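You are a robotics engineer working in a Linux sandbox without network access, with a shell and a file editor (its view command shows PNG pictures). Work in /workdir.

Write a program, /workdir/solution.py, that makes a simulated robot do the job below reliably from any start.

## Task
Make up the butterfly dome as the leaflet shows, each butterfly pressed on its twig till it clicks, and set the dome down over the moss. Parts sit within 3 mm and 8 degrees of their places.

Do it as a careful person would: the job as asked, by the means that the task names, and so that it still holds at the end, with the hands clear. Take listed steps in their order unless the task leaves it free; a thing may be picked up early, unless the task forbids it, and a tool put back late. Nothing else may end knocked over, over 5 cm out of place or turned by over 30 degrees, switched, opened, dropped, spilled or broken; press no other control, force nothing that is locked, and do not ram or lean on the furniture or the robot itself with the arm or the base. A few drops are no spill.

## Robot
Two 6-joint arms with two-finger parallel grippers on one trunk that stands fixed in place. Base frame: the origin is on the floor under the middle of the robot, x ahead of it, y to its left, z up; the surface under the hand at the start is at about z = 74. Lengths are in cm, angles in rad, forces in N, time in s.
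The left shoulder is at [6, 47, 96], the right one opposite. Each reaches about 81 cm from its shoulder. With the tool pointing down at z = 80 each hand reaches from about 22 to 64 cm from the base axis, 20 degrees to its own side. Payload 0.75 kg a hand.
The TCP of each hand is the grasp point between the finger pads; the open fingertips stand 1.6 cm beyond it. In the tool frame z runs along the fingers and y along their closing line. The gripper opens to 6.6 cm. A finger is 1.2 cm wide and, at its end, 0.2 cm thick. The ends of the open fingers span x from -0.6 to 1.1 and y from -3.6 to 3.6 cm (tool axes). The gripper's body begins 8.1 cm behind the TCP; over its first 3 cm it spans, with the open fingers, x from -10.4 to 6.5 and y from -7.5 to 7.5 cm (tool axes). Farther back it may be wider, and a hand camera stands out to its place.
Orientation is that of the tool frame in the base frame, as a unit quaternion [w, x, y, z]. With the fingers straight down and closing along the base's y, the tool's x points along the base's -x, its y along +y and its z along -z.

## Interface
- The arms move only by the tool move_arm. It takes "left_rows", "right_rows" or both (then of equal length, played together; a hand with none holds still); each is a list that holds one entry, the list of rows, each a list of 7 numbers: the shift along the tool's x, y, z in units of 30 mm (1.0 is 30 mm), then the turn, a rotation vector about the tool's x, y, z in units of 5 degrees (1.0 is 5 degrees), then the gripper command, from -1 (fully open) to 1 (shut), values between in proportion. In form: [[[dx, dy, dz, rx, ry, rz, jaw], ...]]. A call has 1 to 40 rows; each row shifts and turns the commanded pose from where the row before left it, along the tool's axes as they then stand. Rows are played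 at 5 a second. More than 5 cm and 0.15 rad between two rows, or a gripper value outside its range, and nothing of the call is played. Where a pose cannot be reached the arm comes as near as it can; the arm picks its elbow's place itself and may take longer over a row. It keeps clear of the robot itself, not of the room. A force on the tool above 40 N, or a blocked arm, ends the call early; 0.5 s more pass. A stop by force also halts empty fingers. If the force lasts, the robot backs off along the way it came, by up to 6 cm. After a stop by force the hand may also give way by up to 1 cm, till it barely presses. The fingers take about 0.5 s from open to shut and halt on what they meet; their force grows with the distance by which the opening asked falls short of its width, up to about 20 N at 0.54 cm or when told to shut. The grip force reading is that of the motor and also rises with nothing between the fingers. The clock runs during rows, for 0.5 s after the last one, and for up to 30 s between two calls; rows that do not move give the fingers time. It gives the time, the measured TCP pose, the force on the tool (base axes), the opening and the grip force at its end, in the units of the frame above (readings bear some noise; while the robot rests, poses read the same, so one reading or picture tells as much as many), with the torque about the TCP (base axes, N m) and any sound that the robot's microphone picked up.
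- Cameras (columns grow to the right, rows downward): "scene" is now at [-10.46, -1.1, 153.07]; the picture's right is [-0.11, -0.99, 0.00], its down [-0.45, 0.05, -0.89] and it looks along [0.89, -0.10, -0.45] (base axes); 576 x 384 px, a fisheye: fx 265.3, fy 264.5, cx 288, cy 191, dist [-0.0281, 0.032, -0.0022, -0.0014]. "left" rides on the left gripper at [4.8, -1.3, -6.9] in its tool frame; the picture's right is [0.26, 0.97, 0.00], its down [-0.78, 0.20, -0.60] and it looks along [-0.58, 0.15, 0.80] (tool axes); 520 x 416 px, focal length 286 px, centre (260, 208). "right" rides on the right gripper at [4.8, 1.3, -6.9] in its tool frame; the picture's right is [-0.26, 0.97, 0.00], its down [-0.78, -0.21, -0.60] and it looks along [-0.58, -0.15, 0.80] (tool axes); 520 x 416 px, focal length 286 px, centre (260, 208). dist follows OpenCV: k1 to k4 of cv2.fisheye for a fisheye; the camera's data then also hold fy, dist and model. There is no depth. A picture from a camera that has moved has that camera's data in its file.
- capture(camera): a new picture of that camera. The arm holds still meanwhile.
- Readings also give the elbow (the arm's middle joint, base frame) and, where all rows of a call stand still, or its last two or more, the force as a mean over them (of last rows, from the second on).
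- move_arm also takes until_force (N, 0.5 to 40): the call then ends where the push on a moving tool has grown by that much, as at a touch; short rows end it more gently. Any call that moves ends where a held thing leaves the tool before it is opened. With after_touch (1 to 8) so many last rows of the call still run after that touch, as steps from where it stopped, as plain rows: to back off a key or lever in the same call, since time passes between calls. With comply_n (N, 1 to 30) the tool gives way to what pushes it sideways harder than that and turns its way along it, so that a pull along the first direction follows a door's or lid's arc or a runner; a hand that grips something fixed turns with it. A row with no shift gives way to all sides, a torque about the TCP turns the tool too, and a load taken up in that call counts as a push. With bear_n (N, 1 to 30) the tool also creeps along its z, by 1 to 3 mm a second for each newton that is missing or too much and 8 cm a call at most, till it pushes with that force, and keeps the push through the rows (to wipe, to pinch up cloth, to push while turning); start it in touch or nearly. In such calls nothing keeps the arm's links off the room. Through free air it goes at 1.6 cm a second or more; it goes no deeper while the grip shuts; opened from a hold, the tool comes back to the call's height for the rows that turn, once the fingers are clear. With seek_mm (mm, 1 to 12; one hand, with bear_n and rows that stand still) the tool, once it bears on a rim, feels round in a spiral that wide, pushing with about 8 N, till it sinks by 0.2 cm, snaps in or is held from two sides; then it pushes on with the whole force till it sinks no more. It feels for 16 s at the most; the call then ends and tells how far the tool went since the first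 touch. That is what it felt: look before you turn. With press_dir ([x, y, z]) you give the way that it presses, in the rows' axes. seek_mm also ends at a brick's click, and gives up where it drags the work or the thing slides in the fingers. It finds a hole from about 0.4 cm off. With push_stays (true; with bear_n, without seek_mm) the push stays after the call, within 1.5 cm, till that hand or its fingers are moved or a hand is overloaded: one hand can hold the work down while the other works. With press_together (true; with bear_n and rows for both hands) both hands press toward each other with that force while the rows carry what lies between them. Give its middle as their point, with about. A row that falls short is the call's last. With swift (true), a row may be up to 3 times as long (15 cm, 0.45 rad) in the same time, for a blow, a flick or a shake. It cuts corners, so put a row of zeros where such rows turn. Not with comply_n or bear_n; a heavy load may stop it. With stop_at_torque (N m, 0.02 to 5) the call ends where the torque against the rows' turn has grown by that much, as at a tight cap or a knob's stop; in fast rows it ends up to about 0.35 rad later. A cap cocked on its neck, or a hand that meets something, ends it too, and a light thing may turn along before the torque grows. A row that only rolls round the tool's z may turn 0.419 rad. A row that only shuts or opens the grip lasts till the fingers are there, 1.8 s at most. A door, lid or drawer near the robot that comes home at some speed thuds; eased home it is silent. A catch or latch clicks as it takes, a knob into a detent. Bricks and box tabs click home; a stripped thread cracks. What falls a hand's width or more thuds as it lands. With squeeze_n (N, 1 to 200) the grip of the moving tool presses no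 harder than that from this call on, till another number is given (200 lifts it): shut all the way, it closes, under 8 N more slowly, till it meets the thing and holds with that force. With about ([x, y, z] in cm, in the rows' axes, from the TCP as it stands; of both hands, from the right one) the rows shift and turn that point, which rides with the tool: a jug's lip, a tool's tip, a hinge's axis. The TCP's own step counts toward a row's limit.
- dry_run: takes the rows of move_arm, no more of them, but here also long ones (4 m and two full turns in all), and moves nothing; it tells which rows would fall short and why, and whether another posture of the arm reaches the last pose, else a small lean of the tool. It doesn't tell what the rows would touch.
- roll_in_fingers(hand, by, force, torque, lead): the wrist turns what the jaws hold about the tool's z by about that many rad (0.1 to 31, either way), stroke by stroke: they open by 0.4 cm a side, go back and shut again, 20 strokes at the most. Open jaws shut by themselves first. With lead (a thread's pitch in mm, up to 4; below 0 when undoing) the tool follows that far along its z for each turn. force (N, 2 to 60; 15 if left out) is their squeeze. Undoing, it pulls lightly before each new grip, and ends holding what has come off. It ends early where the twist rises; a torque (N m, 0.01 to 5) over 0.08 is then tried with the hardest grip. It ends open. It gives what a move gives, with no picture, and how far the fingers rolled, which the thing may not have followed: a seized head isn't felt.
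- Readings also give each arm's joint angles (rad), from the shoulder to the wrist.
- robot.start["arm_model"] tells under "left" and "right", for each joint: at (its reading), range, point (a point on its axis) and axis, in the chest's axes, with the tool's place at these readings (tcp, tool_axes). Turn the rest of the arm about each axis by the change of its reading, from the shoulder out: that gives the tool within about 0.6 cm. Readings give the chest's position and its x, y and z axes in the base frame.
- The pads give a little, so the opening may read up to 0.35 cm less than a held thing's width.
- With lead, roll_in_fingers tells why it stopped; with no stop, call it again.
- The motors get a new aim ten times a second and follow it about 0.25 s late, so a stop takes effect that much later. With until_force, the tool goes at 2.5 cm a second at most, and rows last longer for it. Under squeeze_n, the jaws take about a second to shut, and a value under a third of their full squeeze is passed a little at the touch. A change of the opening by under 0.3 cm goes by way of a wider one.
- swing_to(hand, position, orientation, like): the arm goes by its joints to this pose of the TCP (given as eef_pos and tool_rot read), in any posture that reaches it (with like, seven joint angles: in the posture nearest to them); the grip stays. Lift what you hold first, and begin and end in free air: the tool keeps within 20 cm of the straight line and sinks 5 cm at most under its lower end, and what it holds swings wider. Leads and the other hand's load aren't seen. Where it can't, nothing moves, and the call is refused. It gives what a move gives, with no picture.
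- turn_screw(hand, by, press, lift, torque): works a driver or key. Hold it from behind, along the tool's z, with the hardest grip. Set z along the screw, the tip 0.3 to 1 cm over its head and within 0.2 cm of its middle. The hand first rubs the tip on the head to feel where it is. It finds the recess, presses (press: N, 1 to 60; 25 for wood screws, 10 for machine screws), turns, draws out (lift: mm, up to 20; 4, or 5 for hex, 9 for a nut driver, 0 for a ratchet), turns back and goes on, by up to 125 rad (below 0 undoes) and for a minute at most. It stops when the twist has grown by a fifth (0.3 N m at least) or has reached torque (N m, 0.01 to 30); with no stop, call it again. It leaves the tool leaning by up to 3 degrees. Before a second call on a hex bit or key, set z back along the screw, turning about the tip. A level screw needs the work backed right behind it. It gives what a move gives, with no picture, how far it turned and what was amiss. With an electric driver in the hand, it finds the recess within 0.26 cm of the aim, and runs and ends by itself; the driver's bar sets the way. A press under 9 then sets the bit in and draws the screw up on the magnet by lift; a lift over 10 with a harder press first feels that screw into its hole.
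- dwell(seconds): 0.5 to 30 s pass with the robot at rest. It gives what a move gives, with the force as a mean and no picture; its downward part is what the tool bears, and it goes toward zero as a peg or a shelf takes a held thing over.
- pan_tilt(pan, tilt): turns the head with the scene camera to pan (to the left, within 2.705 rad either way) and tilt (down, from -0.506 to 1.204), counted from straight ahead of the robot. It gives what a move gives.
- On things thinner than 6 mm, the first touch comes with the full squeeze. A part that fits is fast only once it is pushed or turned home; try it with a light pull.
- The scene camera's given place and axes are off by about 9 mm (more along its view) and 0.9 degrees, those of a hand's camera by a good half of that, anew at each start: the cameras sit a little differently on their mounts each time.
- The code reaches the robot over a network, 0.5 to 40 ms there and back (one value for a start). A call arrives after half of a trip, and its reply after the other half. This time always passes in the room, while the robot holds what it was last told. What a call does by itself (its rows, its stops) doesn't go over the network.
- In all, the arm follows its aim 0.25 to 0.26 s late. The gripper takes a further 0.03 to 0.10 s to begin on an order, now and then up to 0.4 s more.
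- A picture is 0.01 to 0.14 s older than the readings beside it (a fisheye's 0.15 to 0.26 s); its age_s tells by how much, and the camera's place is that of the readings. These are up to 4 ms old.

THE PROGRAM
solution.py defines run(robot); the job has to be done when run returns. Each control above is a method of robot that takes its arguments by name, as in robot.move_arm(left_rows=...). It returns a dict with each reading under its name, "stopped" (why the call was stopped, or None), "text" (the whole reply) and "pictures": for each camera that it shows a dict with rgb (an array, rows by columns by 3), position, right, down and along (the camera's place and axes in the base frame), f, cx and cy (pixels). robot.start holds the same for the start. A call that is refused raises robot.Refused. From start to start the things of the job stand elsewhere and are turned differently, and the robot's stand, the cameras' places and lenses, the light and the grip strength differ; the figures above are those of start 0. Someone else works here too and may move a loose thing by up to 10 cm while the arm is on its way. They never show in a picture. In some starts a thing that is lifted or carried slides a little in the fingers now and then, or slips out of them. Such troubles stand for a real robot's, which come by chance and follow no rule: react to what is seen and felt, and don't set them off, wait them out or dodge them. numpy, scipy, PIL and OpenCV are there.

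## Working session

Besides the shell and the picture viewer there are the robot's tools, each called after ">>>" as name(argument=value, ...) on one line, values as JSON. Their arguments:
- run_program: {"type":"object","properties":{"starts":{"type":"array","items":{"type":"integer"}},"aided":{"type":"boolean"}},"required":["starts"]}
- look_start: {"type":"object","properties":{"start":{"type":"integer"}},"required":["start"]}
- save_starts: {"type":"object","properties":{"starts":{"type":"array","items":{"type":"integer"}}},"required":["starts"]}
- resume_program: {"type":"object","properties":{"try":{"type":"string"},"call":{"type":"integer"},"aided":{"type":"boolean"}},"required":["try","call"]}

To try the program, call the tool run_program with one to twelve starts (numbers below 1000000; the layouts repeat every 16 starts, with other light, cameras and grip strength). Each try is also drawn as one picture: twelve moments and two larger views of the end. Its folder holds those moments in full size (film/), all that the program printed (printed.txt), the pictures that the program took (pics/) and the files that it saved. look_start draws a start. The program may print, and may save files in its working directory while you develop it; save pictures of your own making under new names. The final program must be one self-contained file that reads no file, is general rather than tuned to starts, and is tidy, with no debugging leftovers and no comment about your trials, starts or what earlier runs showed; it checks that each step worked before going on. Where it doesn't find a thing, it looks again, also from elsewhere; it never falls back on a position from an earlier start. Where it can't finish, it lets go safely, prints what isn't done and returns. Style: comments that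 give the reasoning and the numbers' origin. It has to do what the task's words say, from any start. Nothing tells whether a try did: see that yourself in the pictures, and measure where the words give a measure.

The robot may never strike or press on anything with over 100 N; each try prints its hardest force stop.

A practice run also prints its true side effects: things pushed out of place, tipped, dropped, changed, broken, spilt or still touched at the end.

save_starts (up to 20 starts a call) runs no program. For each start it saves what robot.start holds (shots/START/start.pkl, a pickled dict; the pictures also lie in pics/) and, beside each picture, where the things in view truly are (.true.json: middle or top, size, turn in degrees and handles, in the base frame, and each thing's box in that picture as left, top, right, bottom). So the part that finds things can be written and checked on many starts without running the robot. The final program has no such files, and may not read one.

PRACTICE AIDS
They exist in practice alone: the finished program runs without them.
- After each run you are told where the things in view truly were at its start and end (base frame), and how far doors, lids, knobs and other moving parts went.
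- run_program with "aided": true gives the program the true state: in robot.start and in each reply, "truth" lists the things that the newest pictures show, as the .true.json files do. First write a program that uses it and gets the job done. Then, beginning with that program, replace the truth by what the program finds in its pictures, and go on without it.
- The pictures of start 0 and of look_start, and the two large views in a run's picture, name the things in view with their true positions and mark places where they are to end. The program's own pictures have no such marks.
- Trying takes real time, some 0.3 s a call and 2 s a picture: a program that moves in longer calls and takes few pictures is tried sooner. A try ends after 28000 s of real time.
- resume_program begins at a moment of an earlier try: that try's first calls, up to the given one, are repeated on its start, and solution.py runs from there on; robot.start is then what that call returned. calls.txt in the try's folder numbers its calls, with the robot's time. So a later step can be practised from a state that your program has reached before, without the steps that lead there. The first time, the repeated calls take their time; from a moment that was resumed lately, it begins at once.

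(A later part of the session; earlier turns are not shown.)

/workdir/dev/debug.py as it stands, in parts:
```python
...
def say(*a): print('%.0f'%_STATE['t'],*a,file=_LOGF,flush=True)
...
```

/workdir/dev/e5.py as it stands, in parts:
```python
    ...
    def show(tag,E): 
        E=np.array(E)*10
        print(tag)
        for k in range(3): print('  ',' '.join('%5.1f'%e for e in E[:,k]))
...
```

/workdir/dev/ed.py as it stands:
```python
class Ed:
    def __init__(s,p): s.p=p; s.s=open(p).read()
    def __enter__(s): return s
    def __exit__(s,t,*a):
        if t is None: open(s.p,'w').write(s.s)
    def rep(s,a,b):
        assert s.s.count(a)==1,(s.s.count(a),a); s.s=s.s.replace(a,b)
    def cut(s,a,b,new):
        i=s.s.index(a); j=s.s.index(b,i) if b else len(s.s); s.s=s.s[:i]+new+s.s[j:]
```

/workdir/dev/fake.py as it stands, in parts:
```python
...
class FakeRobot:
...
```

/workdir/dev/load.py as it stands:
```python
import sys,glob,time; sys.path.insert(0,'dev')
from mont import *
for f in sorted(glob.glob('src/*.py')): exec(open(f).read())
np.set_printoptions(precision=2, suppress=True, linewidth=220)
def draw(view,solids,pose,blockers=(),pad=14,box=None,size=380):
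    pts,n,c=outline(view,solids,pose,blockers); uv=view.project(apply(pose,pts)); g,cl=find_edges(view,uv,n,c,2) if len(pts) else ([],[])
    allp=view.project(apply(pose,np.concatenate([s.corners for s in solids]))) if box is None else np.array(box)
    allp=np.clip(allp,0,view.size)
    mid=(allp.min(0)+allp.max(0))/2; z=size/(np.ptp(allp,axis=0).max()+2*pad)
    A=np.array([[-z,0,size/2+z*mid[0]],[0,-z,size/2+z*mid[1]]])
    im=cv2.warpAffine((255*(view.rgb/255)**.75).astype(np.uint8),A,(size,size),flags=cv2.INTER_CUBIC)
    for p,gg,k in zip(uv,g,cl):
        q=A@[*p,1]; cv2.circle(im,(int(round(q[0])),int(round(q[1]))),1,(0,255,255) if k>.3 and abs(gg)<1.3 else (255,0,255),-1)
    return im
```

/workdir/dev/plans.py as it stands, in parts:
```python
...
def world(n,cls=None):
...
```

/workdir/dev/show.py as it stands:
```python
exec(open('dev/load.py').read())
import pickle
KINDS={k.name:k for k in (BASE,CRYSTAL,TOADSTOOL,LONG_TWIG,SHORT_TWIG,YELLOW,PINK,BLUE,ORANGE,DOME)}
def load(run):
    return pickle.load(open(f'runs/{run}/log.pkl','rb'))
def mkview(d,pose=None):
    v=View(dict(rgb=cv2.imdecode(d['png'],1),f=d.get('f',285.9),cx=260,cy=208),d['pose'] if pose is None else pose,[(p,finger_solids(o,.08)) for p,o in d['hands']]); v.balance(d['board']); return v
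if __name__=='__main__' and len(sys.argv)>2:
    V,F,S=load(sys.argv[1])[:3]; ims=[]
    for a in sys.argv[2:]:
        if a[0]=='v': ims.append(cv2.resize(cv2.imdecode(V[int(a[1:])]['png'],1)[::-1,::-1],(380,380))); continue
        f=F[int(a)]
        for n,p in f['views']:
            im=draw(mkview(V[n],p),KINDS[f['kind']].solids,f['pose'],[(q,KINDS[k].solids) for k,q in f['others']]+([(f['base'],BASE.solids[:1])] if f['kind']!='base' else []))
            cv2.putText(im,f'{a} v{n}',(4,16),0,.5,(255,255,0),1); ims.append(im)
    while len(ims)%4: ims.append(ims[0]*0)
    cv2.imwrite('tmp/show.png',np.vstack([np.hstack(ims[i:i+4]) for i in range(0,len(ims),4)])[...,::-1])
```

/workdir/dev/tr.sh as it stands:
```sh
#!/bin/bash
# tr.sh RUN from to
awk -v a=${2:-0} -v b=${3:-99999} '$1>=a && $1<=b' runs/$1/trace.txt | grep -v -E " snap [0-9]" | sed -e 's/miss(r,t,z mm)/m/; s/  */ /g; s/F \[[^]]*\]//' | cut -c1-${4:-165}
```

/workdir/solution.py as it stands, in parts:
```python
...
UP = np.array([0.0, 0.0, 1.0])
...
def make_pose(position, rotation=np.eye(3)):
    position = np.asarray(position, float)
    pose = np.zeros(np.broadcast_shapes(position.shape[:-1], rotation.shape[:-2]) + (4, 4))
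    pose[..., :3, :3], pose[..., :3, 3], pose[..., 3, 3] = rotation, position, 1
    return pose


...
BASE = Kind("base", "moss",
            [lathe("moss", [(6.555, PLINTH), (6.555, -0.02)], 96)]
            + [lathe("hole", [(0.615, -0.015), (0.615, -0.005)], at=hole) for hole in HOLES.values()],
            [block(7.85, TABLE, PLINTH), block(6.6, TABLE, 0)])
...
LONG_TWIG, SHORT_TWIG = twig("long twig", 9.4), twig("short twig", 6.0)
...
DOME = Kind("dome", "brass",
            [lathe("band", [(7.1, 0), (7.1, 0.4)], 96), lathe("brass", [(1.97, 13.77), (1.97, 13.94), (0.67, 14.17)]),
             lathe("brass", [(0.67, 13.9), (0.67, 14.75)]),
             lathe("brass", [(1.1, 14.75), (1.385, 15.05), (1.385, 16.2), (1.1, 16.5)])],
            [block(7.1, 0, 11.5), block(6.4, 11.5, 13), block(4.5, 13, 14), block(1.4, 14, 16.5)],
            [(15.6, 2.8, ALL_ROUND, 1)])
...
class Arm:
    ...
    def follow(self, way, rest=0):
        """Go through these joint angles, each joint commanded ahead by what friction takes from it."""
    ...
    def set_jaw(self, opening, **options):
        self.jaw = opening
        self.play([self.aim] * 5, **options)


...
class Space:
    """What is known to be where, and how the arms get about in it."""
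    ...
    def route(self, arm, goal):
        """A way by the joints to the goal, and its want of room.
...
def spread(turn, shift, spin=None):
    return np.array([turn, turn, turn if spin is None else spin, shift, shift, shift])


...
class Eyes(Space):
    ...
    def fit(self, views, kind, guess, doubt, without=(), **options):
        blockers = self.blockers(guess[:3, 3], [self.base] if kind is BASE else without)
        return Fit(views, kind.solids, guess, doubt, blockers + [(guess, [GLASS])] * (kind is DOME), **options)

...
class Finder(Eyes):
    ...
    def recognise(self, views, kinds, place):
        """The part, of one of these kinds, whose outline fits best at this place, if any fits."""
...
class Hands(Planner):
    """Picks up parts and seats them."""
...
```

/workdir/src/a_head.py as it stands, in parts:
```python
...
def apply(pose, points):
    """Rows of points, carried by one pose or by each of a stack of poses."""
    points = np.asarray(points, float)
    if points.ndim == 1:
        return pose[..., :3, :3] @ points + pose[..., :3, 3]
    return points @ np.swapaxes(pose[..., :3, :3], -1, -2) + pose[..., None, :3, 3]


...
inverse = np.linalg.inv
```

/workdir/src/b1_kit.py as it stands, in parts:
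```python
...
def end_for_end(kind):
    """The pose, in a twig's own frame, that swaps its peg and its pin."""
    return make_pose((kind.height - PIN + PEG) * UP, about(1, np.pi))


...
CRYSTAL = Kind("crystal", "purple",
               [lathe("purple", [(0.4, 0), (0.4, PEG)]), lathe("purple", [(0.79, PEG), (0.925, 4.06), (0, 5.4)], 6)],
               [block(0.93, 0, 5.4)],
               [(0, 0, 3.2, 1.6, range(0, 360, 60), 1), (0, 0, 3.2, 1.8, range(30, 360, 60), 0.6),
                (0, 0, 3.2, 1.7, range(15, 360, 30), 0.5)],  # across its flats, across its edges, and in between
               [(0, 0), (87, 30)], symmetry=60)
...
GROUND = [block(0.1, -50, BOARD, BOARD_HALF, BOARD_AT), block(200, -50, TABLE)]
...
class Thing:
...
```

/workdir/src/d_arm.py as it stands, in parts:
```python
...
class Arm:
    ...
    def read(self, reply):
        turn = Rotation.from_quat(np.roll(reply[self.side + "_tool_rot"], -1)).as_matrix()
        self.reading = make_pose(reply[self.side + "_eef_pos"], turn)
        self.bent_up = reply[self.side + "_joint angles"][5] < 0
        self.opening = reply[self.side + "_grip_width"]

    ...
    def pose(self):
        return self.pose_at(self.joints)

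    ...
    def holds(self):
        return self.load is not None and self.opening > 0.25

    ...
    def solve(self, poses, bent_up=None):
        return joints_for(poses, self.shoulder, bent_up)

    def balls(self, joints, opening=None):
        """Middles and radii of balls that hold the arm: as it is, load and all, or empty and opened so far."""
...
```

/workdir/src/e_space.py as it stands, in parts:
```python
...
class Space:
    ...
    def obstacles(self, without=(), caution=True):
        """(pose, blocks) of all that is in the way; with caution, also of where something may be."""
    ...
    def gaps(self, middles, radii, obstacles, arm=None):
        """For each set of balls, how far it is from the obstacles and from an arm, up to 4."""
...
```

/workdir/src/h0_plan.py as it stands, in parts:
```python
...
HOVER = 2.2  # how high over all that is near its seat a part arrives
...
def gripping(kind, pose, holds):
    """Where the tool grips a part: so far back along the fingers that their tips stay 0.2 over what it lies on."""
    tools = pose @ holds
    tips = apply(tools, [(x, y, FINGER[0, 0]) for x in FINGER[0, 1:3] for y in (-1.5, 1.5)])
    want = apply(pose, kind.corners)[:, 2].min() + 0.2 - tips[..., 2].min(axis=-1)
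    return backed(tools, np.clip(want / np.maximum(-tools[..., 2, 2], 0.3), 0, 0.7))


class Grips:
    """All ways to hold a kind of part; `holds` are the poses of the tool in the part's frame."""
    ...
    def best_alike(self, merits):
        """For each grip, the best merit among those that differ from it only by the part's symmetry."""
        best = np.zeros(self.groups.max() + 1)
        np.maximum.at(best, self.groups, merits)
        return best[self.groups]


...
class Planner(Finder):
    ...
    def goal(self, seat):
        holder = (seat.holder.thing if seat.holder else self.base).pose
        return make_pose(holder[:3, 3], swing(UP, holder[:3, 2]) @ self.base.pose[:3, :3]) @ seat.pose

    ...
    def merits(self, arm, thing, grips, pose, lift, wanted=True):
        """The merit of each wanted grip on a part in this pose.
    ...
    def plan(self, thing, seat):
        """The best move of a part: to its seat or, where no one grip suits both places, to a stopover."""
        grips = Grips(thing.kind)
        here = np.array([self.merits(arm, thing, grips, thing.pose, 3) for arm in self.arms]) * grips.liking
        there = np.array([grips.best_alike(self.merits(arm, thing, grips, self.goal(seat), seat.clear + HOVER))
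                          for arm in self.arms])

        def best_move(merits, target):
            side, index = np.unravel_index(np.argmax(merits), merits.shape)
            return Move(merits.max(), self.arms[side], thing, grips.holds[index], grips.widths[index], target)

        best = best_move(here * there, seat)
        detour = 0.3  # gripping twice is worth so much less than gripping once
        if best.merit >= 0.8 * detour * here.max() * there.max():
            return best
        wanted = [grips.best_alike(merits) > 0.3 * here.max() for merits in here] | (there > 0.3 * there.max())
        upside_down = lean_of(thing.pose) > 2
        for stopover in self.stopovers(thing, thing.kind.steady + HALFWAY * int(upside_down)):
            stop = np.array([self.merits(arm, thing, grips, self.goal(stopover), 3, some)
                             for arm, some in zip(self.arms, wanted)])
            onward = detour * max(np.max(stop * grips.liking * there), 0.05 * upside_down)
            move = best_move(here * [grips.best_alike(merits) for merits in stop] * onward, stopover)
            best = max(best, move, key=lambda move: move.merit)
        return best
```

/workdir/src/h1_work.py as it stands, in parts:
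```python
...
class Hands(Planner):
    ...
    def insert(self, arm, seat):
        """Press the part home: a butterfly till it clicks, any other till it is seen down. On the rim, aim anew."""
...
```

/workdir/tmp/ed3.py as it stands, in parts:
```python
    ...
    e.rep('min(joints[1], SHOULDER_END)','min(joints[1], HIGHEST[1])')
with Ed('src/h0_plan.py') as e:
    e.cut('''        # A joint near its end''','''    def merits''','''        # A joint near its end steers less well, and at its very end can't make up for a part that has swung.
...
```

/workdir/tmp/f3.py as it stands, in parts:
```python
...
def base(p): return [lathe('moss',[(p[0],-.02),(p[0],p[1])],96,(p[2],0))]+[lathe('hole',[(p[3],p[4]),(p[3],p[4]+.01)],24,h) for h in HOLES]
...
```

```bash
cd /workdir; python3 - <<'EOF'
import sys; sys.path.insert(0,'dev')
from ed import Ed
with Ed('src/h0_plan.py') as e:
    e.rep('''        there = np.array([grips.best_alike(self.merits(arm, thing, grips, self.goal(seat), seat.clear + HOVER))
                          for arm in self.arms])
''','''        there = np.array([grips.best_alike(self.merits(arm, thing, grips, self.goal(seat), seat.clear + HOVER))
                          for arm in self.arms]) * grips.central
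''')
EOF
dev/tr.sh 022_start39 166 386 170 | grep -v -E " fit [0-9]* (base|dome)|nudge" | awk '!/glide/ || c++<4' | head -60
```

```text
166 travel right [ 41.38 -26.85 111.17] tilt 12 head 40 miss [-0.08 -0.07 0.03] q [ 0.5 0.05 1.36 0.04 1.53 -0.19] call 50
166 PLAN crystal in the rear hole from [25.27 11.98 74.74] 0.00 right [24.75 12.33 75.51] tilt 19 head 127 stopover 3.7s
166 PLAN toadstool in the middle hole from [60. 11.92 77.26] 0.79 left [59.96 11.92 77.63] tilt 30 head 2 toadstoo 0.3s
166 PLAN toadstool in the middle hole from [27.8 14.52 78.53] 0.80 right [27.78 14.48 78.89] tilt 30 head 75 toadstoo 0.4s
166 GRASP call 51
178 travel left [ 33.74 35.63 111.91] tilt -3 head -23 miss [-0.18 -0.08 -0.02] q [-0.4 -0.15 1.55 0. 1.8 0. ] call 52
184 travel right [27.05 11.83 83.66] tilt 30 head 75 miss [-0.25 -0.01 0.08] q [ 1.21 0.78 1.21 0.08 0.63 -0.14] call 53
184 fit 1 toadstool [0.81] [117] [27.8 14.5 75.17] lean 0.3 yaw -6 moved [ 0.01 -0.02 0.06] | truth err [-0.29 0.39 0.1 ] tilt 0 yaw -67.0
186 glide r to [27.33 12.79 81.19] m [-0.9 0.1 -0.9]  w 3.44 call 55
187 glide r to [27.54 13.52 79.9 ] m [-0.8 -0.5 -0.3]  w 3.44 call 56
188 glide r to [27.7 14.1 78.86] m [-0.1 -0.2 -0.6]  w 3.44 call 57
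190 glide r to [27.81 14.49 78.17] m [-0.3 0.1 -0.1]  w 3.44 call 58
192 jaw 0 -> 2.42 4.4 call 59
193 jaw 0 -> 2.32 31.4 call 60
193 LIFT call 60
198 fit 2 toadstool [0.84] [163] [27.94 14.72 78.1 ] lean 1.4 yaw -6 moved [0.06 0.24 0.08] | truth err [-0.29 0.39 0.03] tilt 1 yaw -67.0
198 BRING call 64
203 travel right [44.27 -0.87 83.59] tilt 29 head 51 miss [ 0.05 -0.21 -0.03] q [ 0.87 0.71 1.36 0.05 0.57 -0.06] call 65
203 INSERT call 65
203 POST_WATCHER call 65
210 travel left [35.85 7.4 88.49] tilt 33 head -52 miss [-0.01 -0.08 -0.06] q [-0.94 0.3 1.91 0.06 0.36 -0.09] call 66
210 fit 6 toadstool [0.9 0.92] [165 36] [44.23 -1.22 79.6 ] lean 0.5 yaw -30 moved [-0.05 -0.05 0.05] | truth err [0.03 0.6 0.03] tilt 1 yaw 270.0
210 WATCH offset [-0.03 -0.36 3.31] lean 0.5
215 fit 10 toadstool [0.79 0.91] [165 34] [44.13 -0.86 78.3 ] lean 0.4 yaw -29 moved [ 0.01 -0. -0.02] | truth err [0.04 0.64 0.04] tilt 1 yaw -90.0
215 WATCH offset [-0.14 -0.02 2.01] lean 0.4
217 PRESS call 76
232 fit 14 toadstool [0.68 0.78] [138 18] [44.35 -0.84 76.31] lean 5.5 yaw -29 moved [-0.26 -0.26 0.05] | truth err [-0.02 0.61 0.04] tilt 6 yaw 269.0
232 WATCH offset [-0.03 -0.04 0.02] lean 5.5
232 RELEASE call 91
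235 jaw 3.4 -> 3.43 0.1 call 93
240 fit 18 toadstool [0.81 0.51] [57 98] [44.3 -0.82 76.23] lean 0.8 yaw -29 moved [-0.03 -0.02 -0.06] | truth err [0.03 0.69 0.07] tilt 0 yaw 269.0
240 CHECK toadstool in the middle hole True [-0.03 -0.02 -0.06] lean 0.8 yaw -30
246 travel right [ 41.28 -26.9 111.17] tilt 12 head 40 miss [-0.02 -0.12 -0.1 ] q [ 0.5 0.04 1.37 0.04 1.53 -0.19] call 99
246 PLAN crystal in the rear hole from [25.27 11.98 74.74] 0.01 left [25.15 12.14 75.48] tilt 4 head -53 stopover 3.4s
246 PLAN toadstool in the front hole from [60. 11.92 77.26] 0.79 left [59.96 11.92 77.63] tilt 30 head 2 toadstoo 0.5s
246 GRASP call 100
252 travel right [ 33.24 -35.63 111.89] tilt -3 head 23 miss [ 0.04 -0.08 -0.17] q [ 0.4 -0.15 1.55 0. 1.8 0. ] call 101
260 travel left [57.21 11.85 82.39] tilt 30 head 2 miss [-0.01 0.14 -0.01] q [-0.72 0.86 1.11 0.47 0.83 -1.01] call 102
260 fit 20 toadstool [0.85] [115] [60.1 11.92 73.83] lean 0.6 yaw 1 moved [ 0.1 0. -0.01] | truth err [-0.18 0.92 -0.13] tilt 0 yaw 18.0
269 jaw 0 -> 2.39 3.6 call 108
271 jaw 0 -> 2.32 30.9 call 109
271 LIFT call 109
276 fit 21 toadstool [0.9] [159] [60.23 11.82 76.82] lean 1.0 yaw 2 moved [ 0.11 -0.03 0.04] | truth err [-0.06 0.89 -0.15] tilt 1 yaw 18.0
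276 BRING call 113
283 travel left [39.86 -0.91 83.57] tilt 30 head -54 miss [ 0.03 0.14 -0.18] q [-0.96 0.66 1.46 -0.02 0.51 -0.01] call 114
283 INSERT call 114
283 POST_WATCHER call 114
291 travel right [31.49 -9.91 88.53] tilt 33 head 54 miss [-0.02 -0.07 0.07] q [ 0.98 0.19 2.08 -0.07 0.3 0.1 ] call 115
291 fit 25 toadstool [0.92 0.92] [158 36] [39.65 -0.64 79.53] lean 0.0 yaw -54 moved [-0.05 0.03 0.06] | truth err [-0.05 0.56 0.06] tilt 1 yaw -37.0
291 WATCH offset [-0.17 0.25 3.24] lean 0.0
295 fit 29 toadstool [0.9 0.83] [157 35] [39.55 -0.8 78.24] lean 0.5 yaw -54 moved [ 0. -0. -0.01] | truth err [-0.03 0.49 0.07] tilt 1 yaw -38.0
295 WATCH offset [-0.29 0.09 1.95] lean 0.5
304 PRESS call 131
318 fit 33 toadstool [0.79 0.5 ] [130 18] [39.91 -0.95 76.29] lean 0.6 yaw -54 moved [-0.05 0.1 0. ] | truth err [0. 0.53 0.12] tilt 1 yaw -38.0
318 WATCH offset [ 0.02 -0.02 -0. ] lean 0.6
318 RELEASE call 145
321 jaw 3.4 -> 3.4 0.1 call 147
326 fit 37 toadstool [0.71 0.77] [94 57] [39.86 -0.89 76.24] lean 0.4 yaw -54 moved [-0. -0.01 -0.05] | truth err [-0.02 0.61 0.07] tilt 0 yaw -38.0
326 CHECK toadstool in the front hole True [-0. -0.01 -0.05] lean 0.4 yaw -55
333 travel right [ 41.31 -26.88 111.17] tilt 12 head 40 miss [-0.13 -0.09 -0.23] q [ 0.5 0.04 1.37 0.04 1.53 -0.19] call 153
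```

```bash
cd /workdir; cat > tmp/t4.py <<'EOF'
import sys; A=sys.argv[1:]; sys.argv=sys.argv[:1]; __name__='x'
exec(open('dev/plans.py').read())
V,F=load('022_start39')[:2]
f=[f for f in F if f['kind']=='crystal'][0]
b=world(7); b.base.pose=f['base']; b.things=[Thing(KINDS[k],p) for k,p in f['others']]; t=Thing(CRYSTAL,f['guess']); b.things.append(t)
g=Grips(CRYSTAL)
for P in (f['guess'],f['pose']):
  t.pose=P
  for arm in b.arms:
    h=b.merits(arm,t,g,t.pose,3)*g.liking
    for i in np.argsort(-h)[:3]:
        T=gripping(CRYSTAL,t.pose,g.holds[i]); q=arm.solve(T); m,r=arm.balls(q[None],g.widths[i]+1)
        print(arm.side,'%.3f'%h[i],g.widths[i],q,'tilt %.0f'%np.degrees(np.arcsin(-T[2,0])),'level %.2f'%T[2,1],b.gaps(m,r,b.obstacles([t])),b.gaps(m,r-(r<.4),[(b.base.pose,GROUND)]),b.gaps(m,r,[(b.base.pose,GROUND[:1])]))
print(apply(inverse(b.base.pose),t.pose[:3,3]),apply(inverse(b.base.pose),t.mark))
EOF
python3 tmp/t4.py
```

```text
left 0.179 1.8 [-1.07  0.52  1.94  0.01  0.65 -0.15] tilt 2 level -0.00 [0.53] [1.] [0.27]
left 0.155 1.8 [-1.04  0.85  1.38 -0.06  1.43 -0.09] tilt -30 level -0.00 [0.4] [0.45] [-0.03]
left 0.128 1.7 [-1.14  0.81  1.44  0.14  1.4   2.81] tilt 25 level -0.26 [1.34] [1.02] [0.44]
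right 0.219 1.8 [ 1.09  1.07  0.93  0.65  0.97 -1.46] tilt 34 level 0.00 [0.47] [0.48] [-0.02]
right 0.152 1.7 [ 1.18  0.93  1.19  0.46  0.62 -1.42] tilt 25 level -0.26 [1.34] [1.02] [0.44]
right 0.142 1.7 [ 1.13  0.93  1.25  0.77  0.59 -1.73] tilt 33 level -0.26 [2.35] [0.98] [0.35]
left 0.194 1.8 [-1.07  0.52  1.93  0.01  0.66 -0.14] tilt 2 level 0.00 [0.61] [1.] [0.19]
left 0.171 1.8 [-1.04  0.86  1.37 -0.05  1.44 -0.09] tilt -30 level 0.00 [0.55] [0.45] [-0.03]
left 0.126 1.7 [-1.15  0.82  1.43  0.14  1.41  2.82] tilt 25 level -0.26 [1.36] [1.02] [0.38]
right 0.225 1.8 [ 1.09  1.07  0.94  0.66  0.96 -1.46] tilt 34 level -0.00 [0.63] [0.48] [-0.01]
right 0.153 1.8 [1.1  1.07 0.92 0.57 0.98 1.75] tilt -30 level 0.00 [0.55] [0.45] [-0.03]
right 0.151 1.7 [ 1.18  0.92  1.2   0.47  0.61 -1.42] tilt 25 level -0.26 [1.36] [1.02] [0.38]
[-17.35  10.95  -2.85] [-18.91  13.15  -2.74]
```

```bash
cd /workdir; cat > tmp/t1.py <<'EOF'
import sys; sys.argv=sys.argv[:1]
exec(open('dev/show.py').read()); from fake import *
def go(run,idx,place,kinds):
    L=load(run); V,F=L[:2]; b=Hands(FakeRobot(0)); b.base=Thing(BASE,L[3])
    views=[mkview(V[i]) for i in idx]
    t0=time.time(); t=b.recognise(views,kinds,place); print(t.pose[:3,3],t.pose[:3,2],time.time()-t0)
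    for turn in (np.eye(4),end_for_end(t.kind)):
        print([sum(int(b.fit([v],t.kind,t.pose@turn@make_pose(s*UP),spread(.03,.2),reaches=(5,3,2,2)).evidence) for v in views) for s in np.linspace(-1.2,1.2,7)])
go('022_start47',[91,92,93],np.array([46.09,-7.83,75.5]),[LONG_TWIG,SHORT_TWIG])
go('022_start47',[81,82,83],np.array([46.48,27.82,75.5]),[LONG_TWIG,SHORT_TWIG])
EOF
python3 tmp/t1.py
cat > dev/drops.py <<'EOF'

# ======== development only: let parts fall on purpose ========
_rng=None; _dropped=set()
_travel=Space.travel
def _travel_drop(self,arm,goal):
    global _rng
    if _rng is None: _rng=np.random.default_rng(int(abs(self.robot.start['left_force'][0]*1000+self.robot.start['right_eef_pos'][0]*7919)))
    t=arm.load
    if t and t not in _dropped and t.kind is not DOME:
        _dropped.add(t)
        if _rng.random()<DROP.get(t.kind.name.split()[-1],0):
            way,_=self.route(arm,goal); k=max(2,int(len(way)*_rng.uniform(0.02,SHARE)))
            arm.trim=np.zeros(6); arm.follow(way[:k],rest=1)
            say('DROP',t.kind.name,(arm.pose@arm.grip)[:3,3])
            arm.set_jaw(arm.width+.5); arm.set_jaw(0)
    return _travel(self,arm,goal)
Space.travel=_travel_drop
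_leaflet=leaflet
def leaflet(): 
    L=_leaflet(); return [L[i] for i in ONLY]
EOF
(cat src/*.py dev/debug.py dev/drops.py; echo "DROP={'butterfly':1,'twig':.5}; SHARE=.5; ONLY=[4,5,8,9]") > solution.py; python3 -c "import solution"
```

```text
[ 50.21 -11.46  75.32] [-0.75  0.66 -0.02] 0.7220759391784668
[5, 36, 109, 115, 82, 50, 41]
[26, 54, 44, 72, 60, 50, 44]
[44.28 24.11 75.39] [0.5  0.87 0.02] 0.5994951725006104
[-44, -6, 82, 99, 76, 18, 2]
[-31, -6, 14, 34, 16, 0, 8]
```

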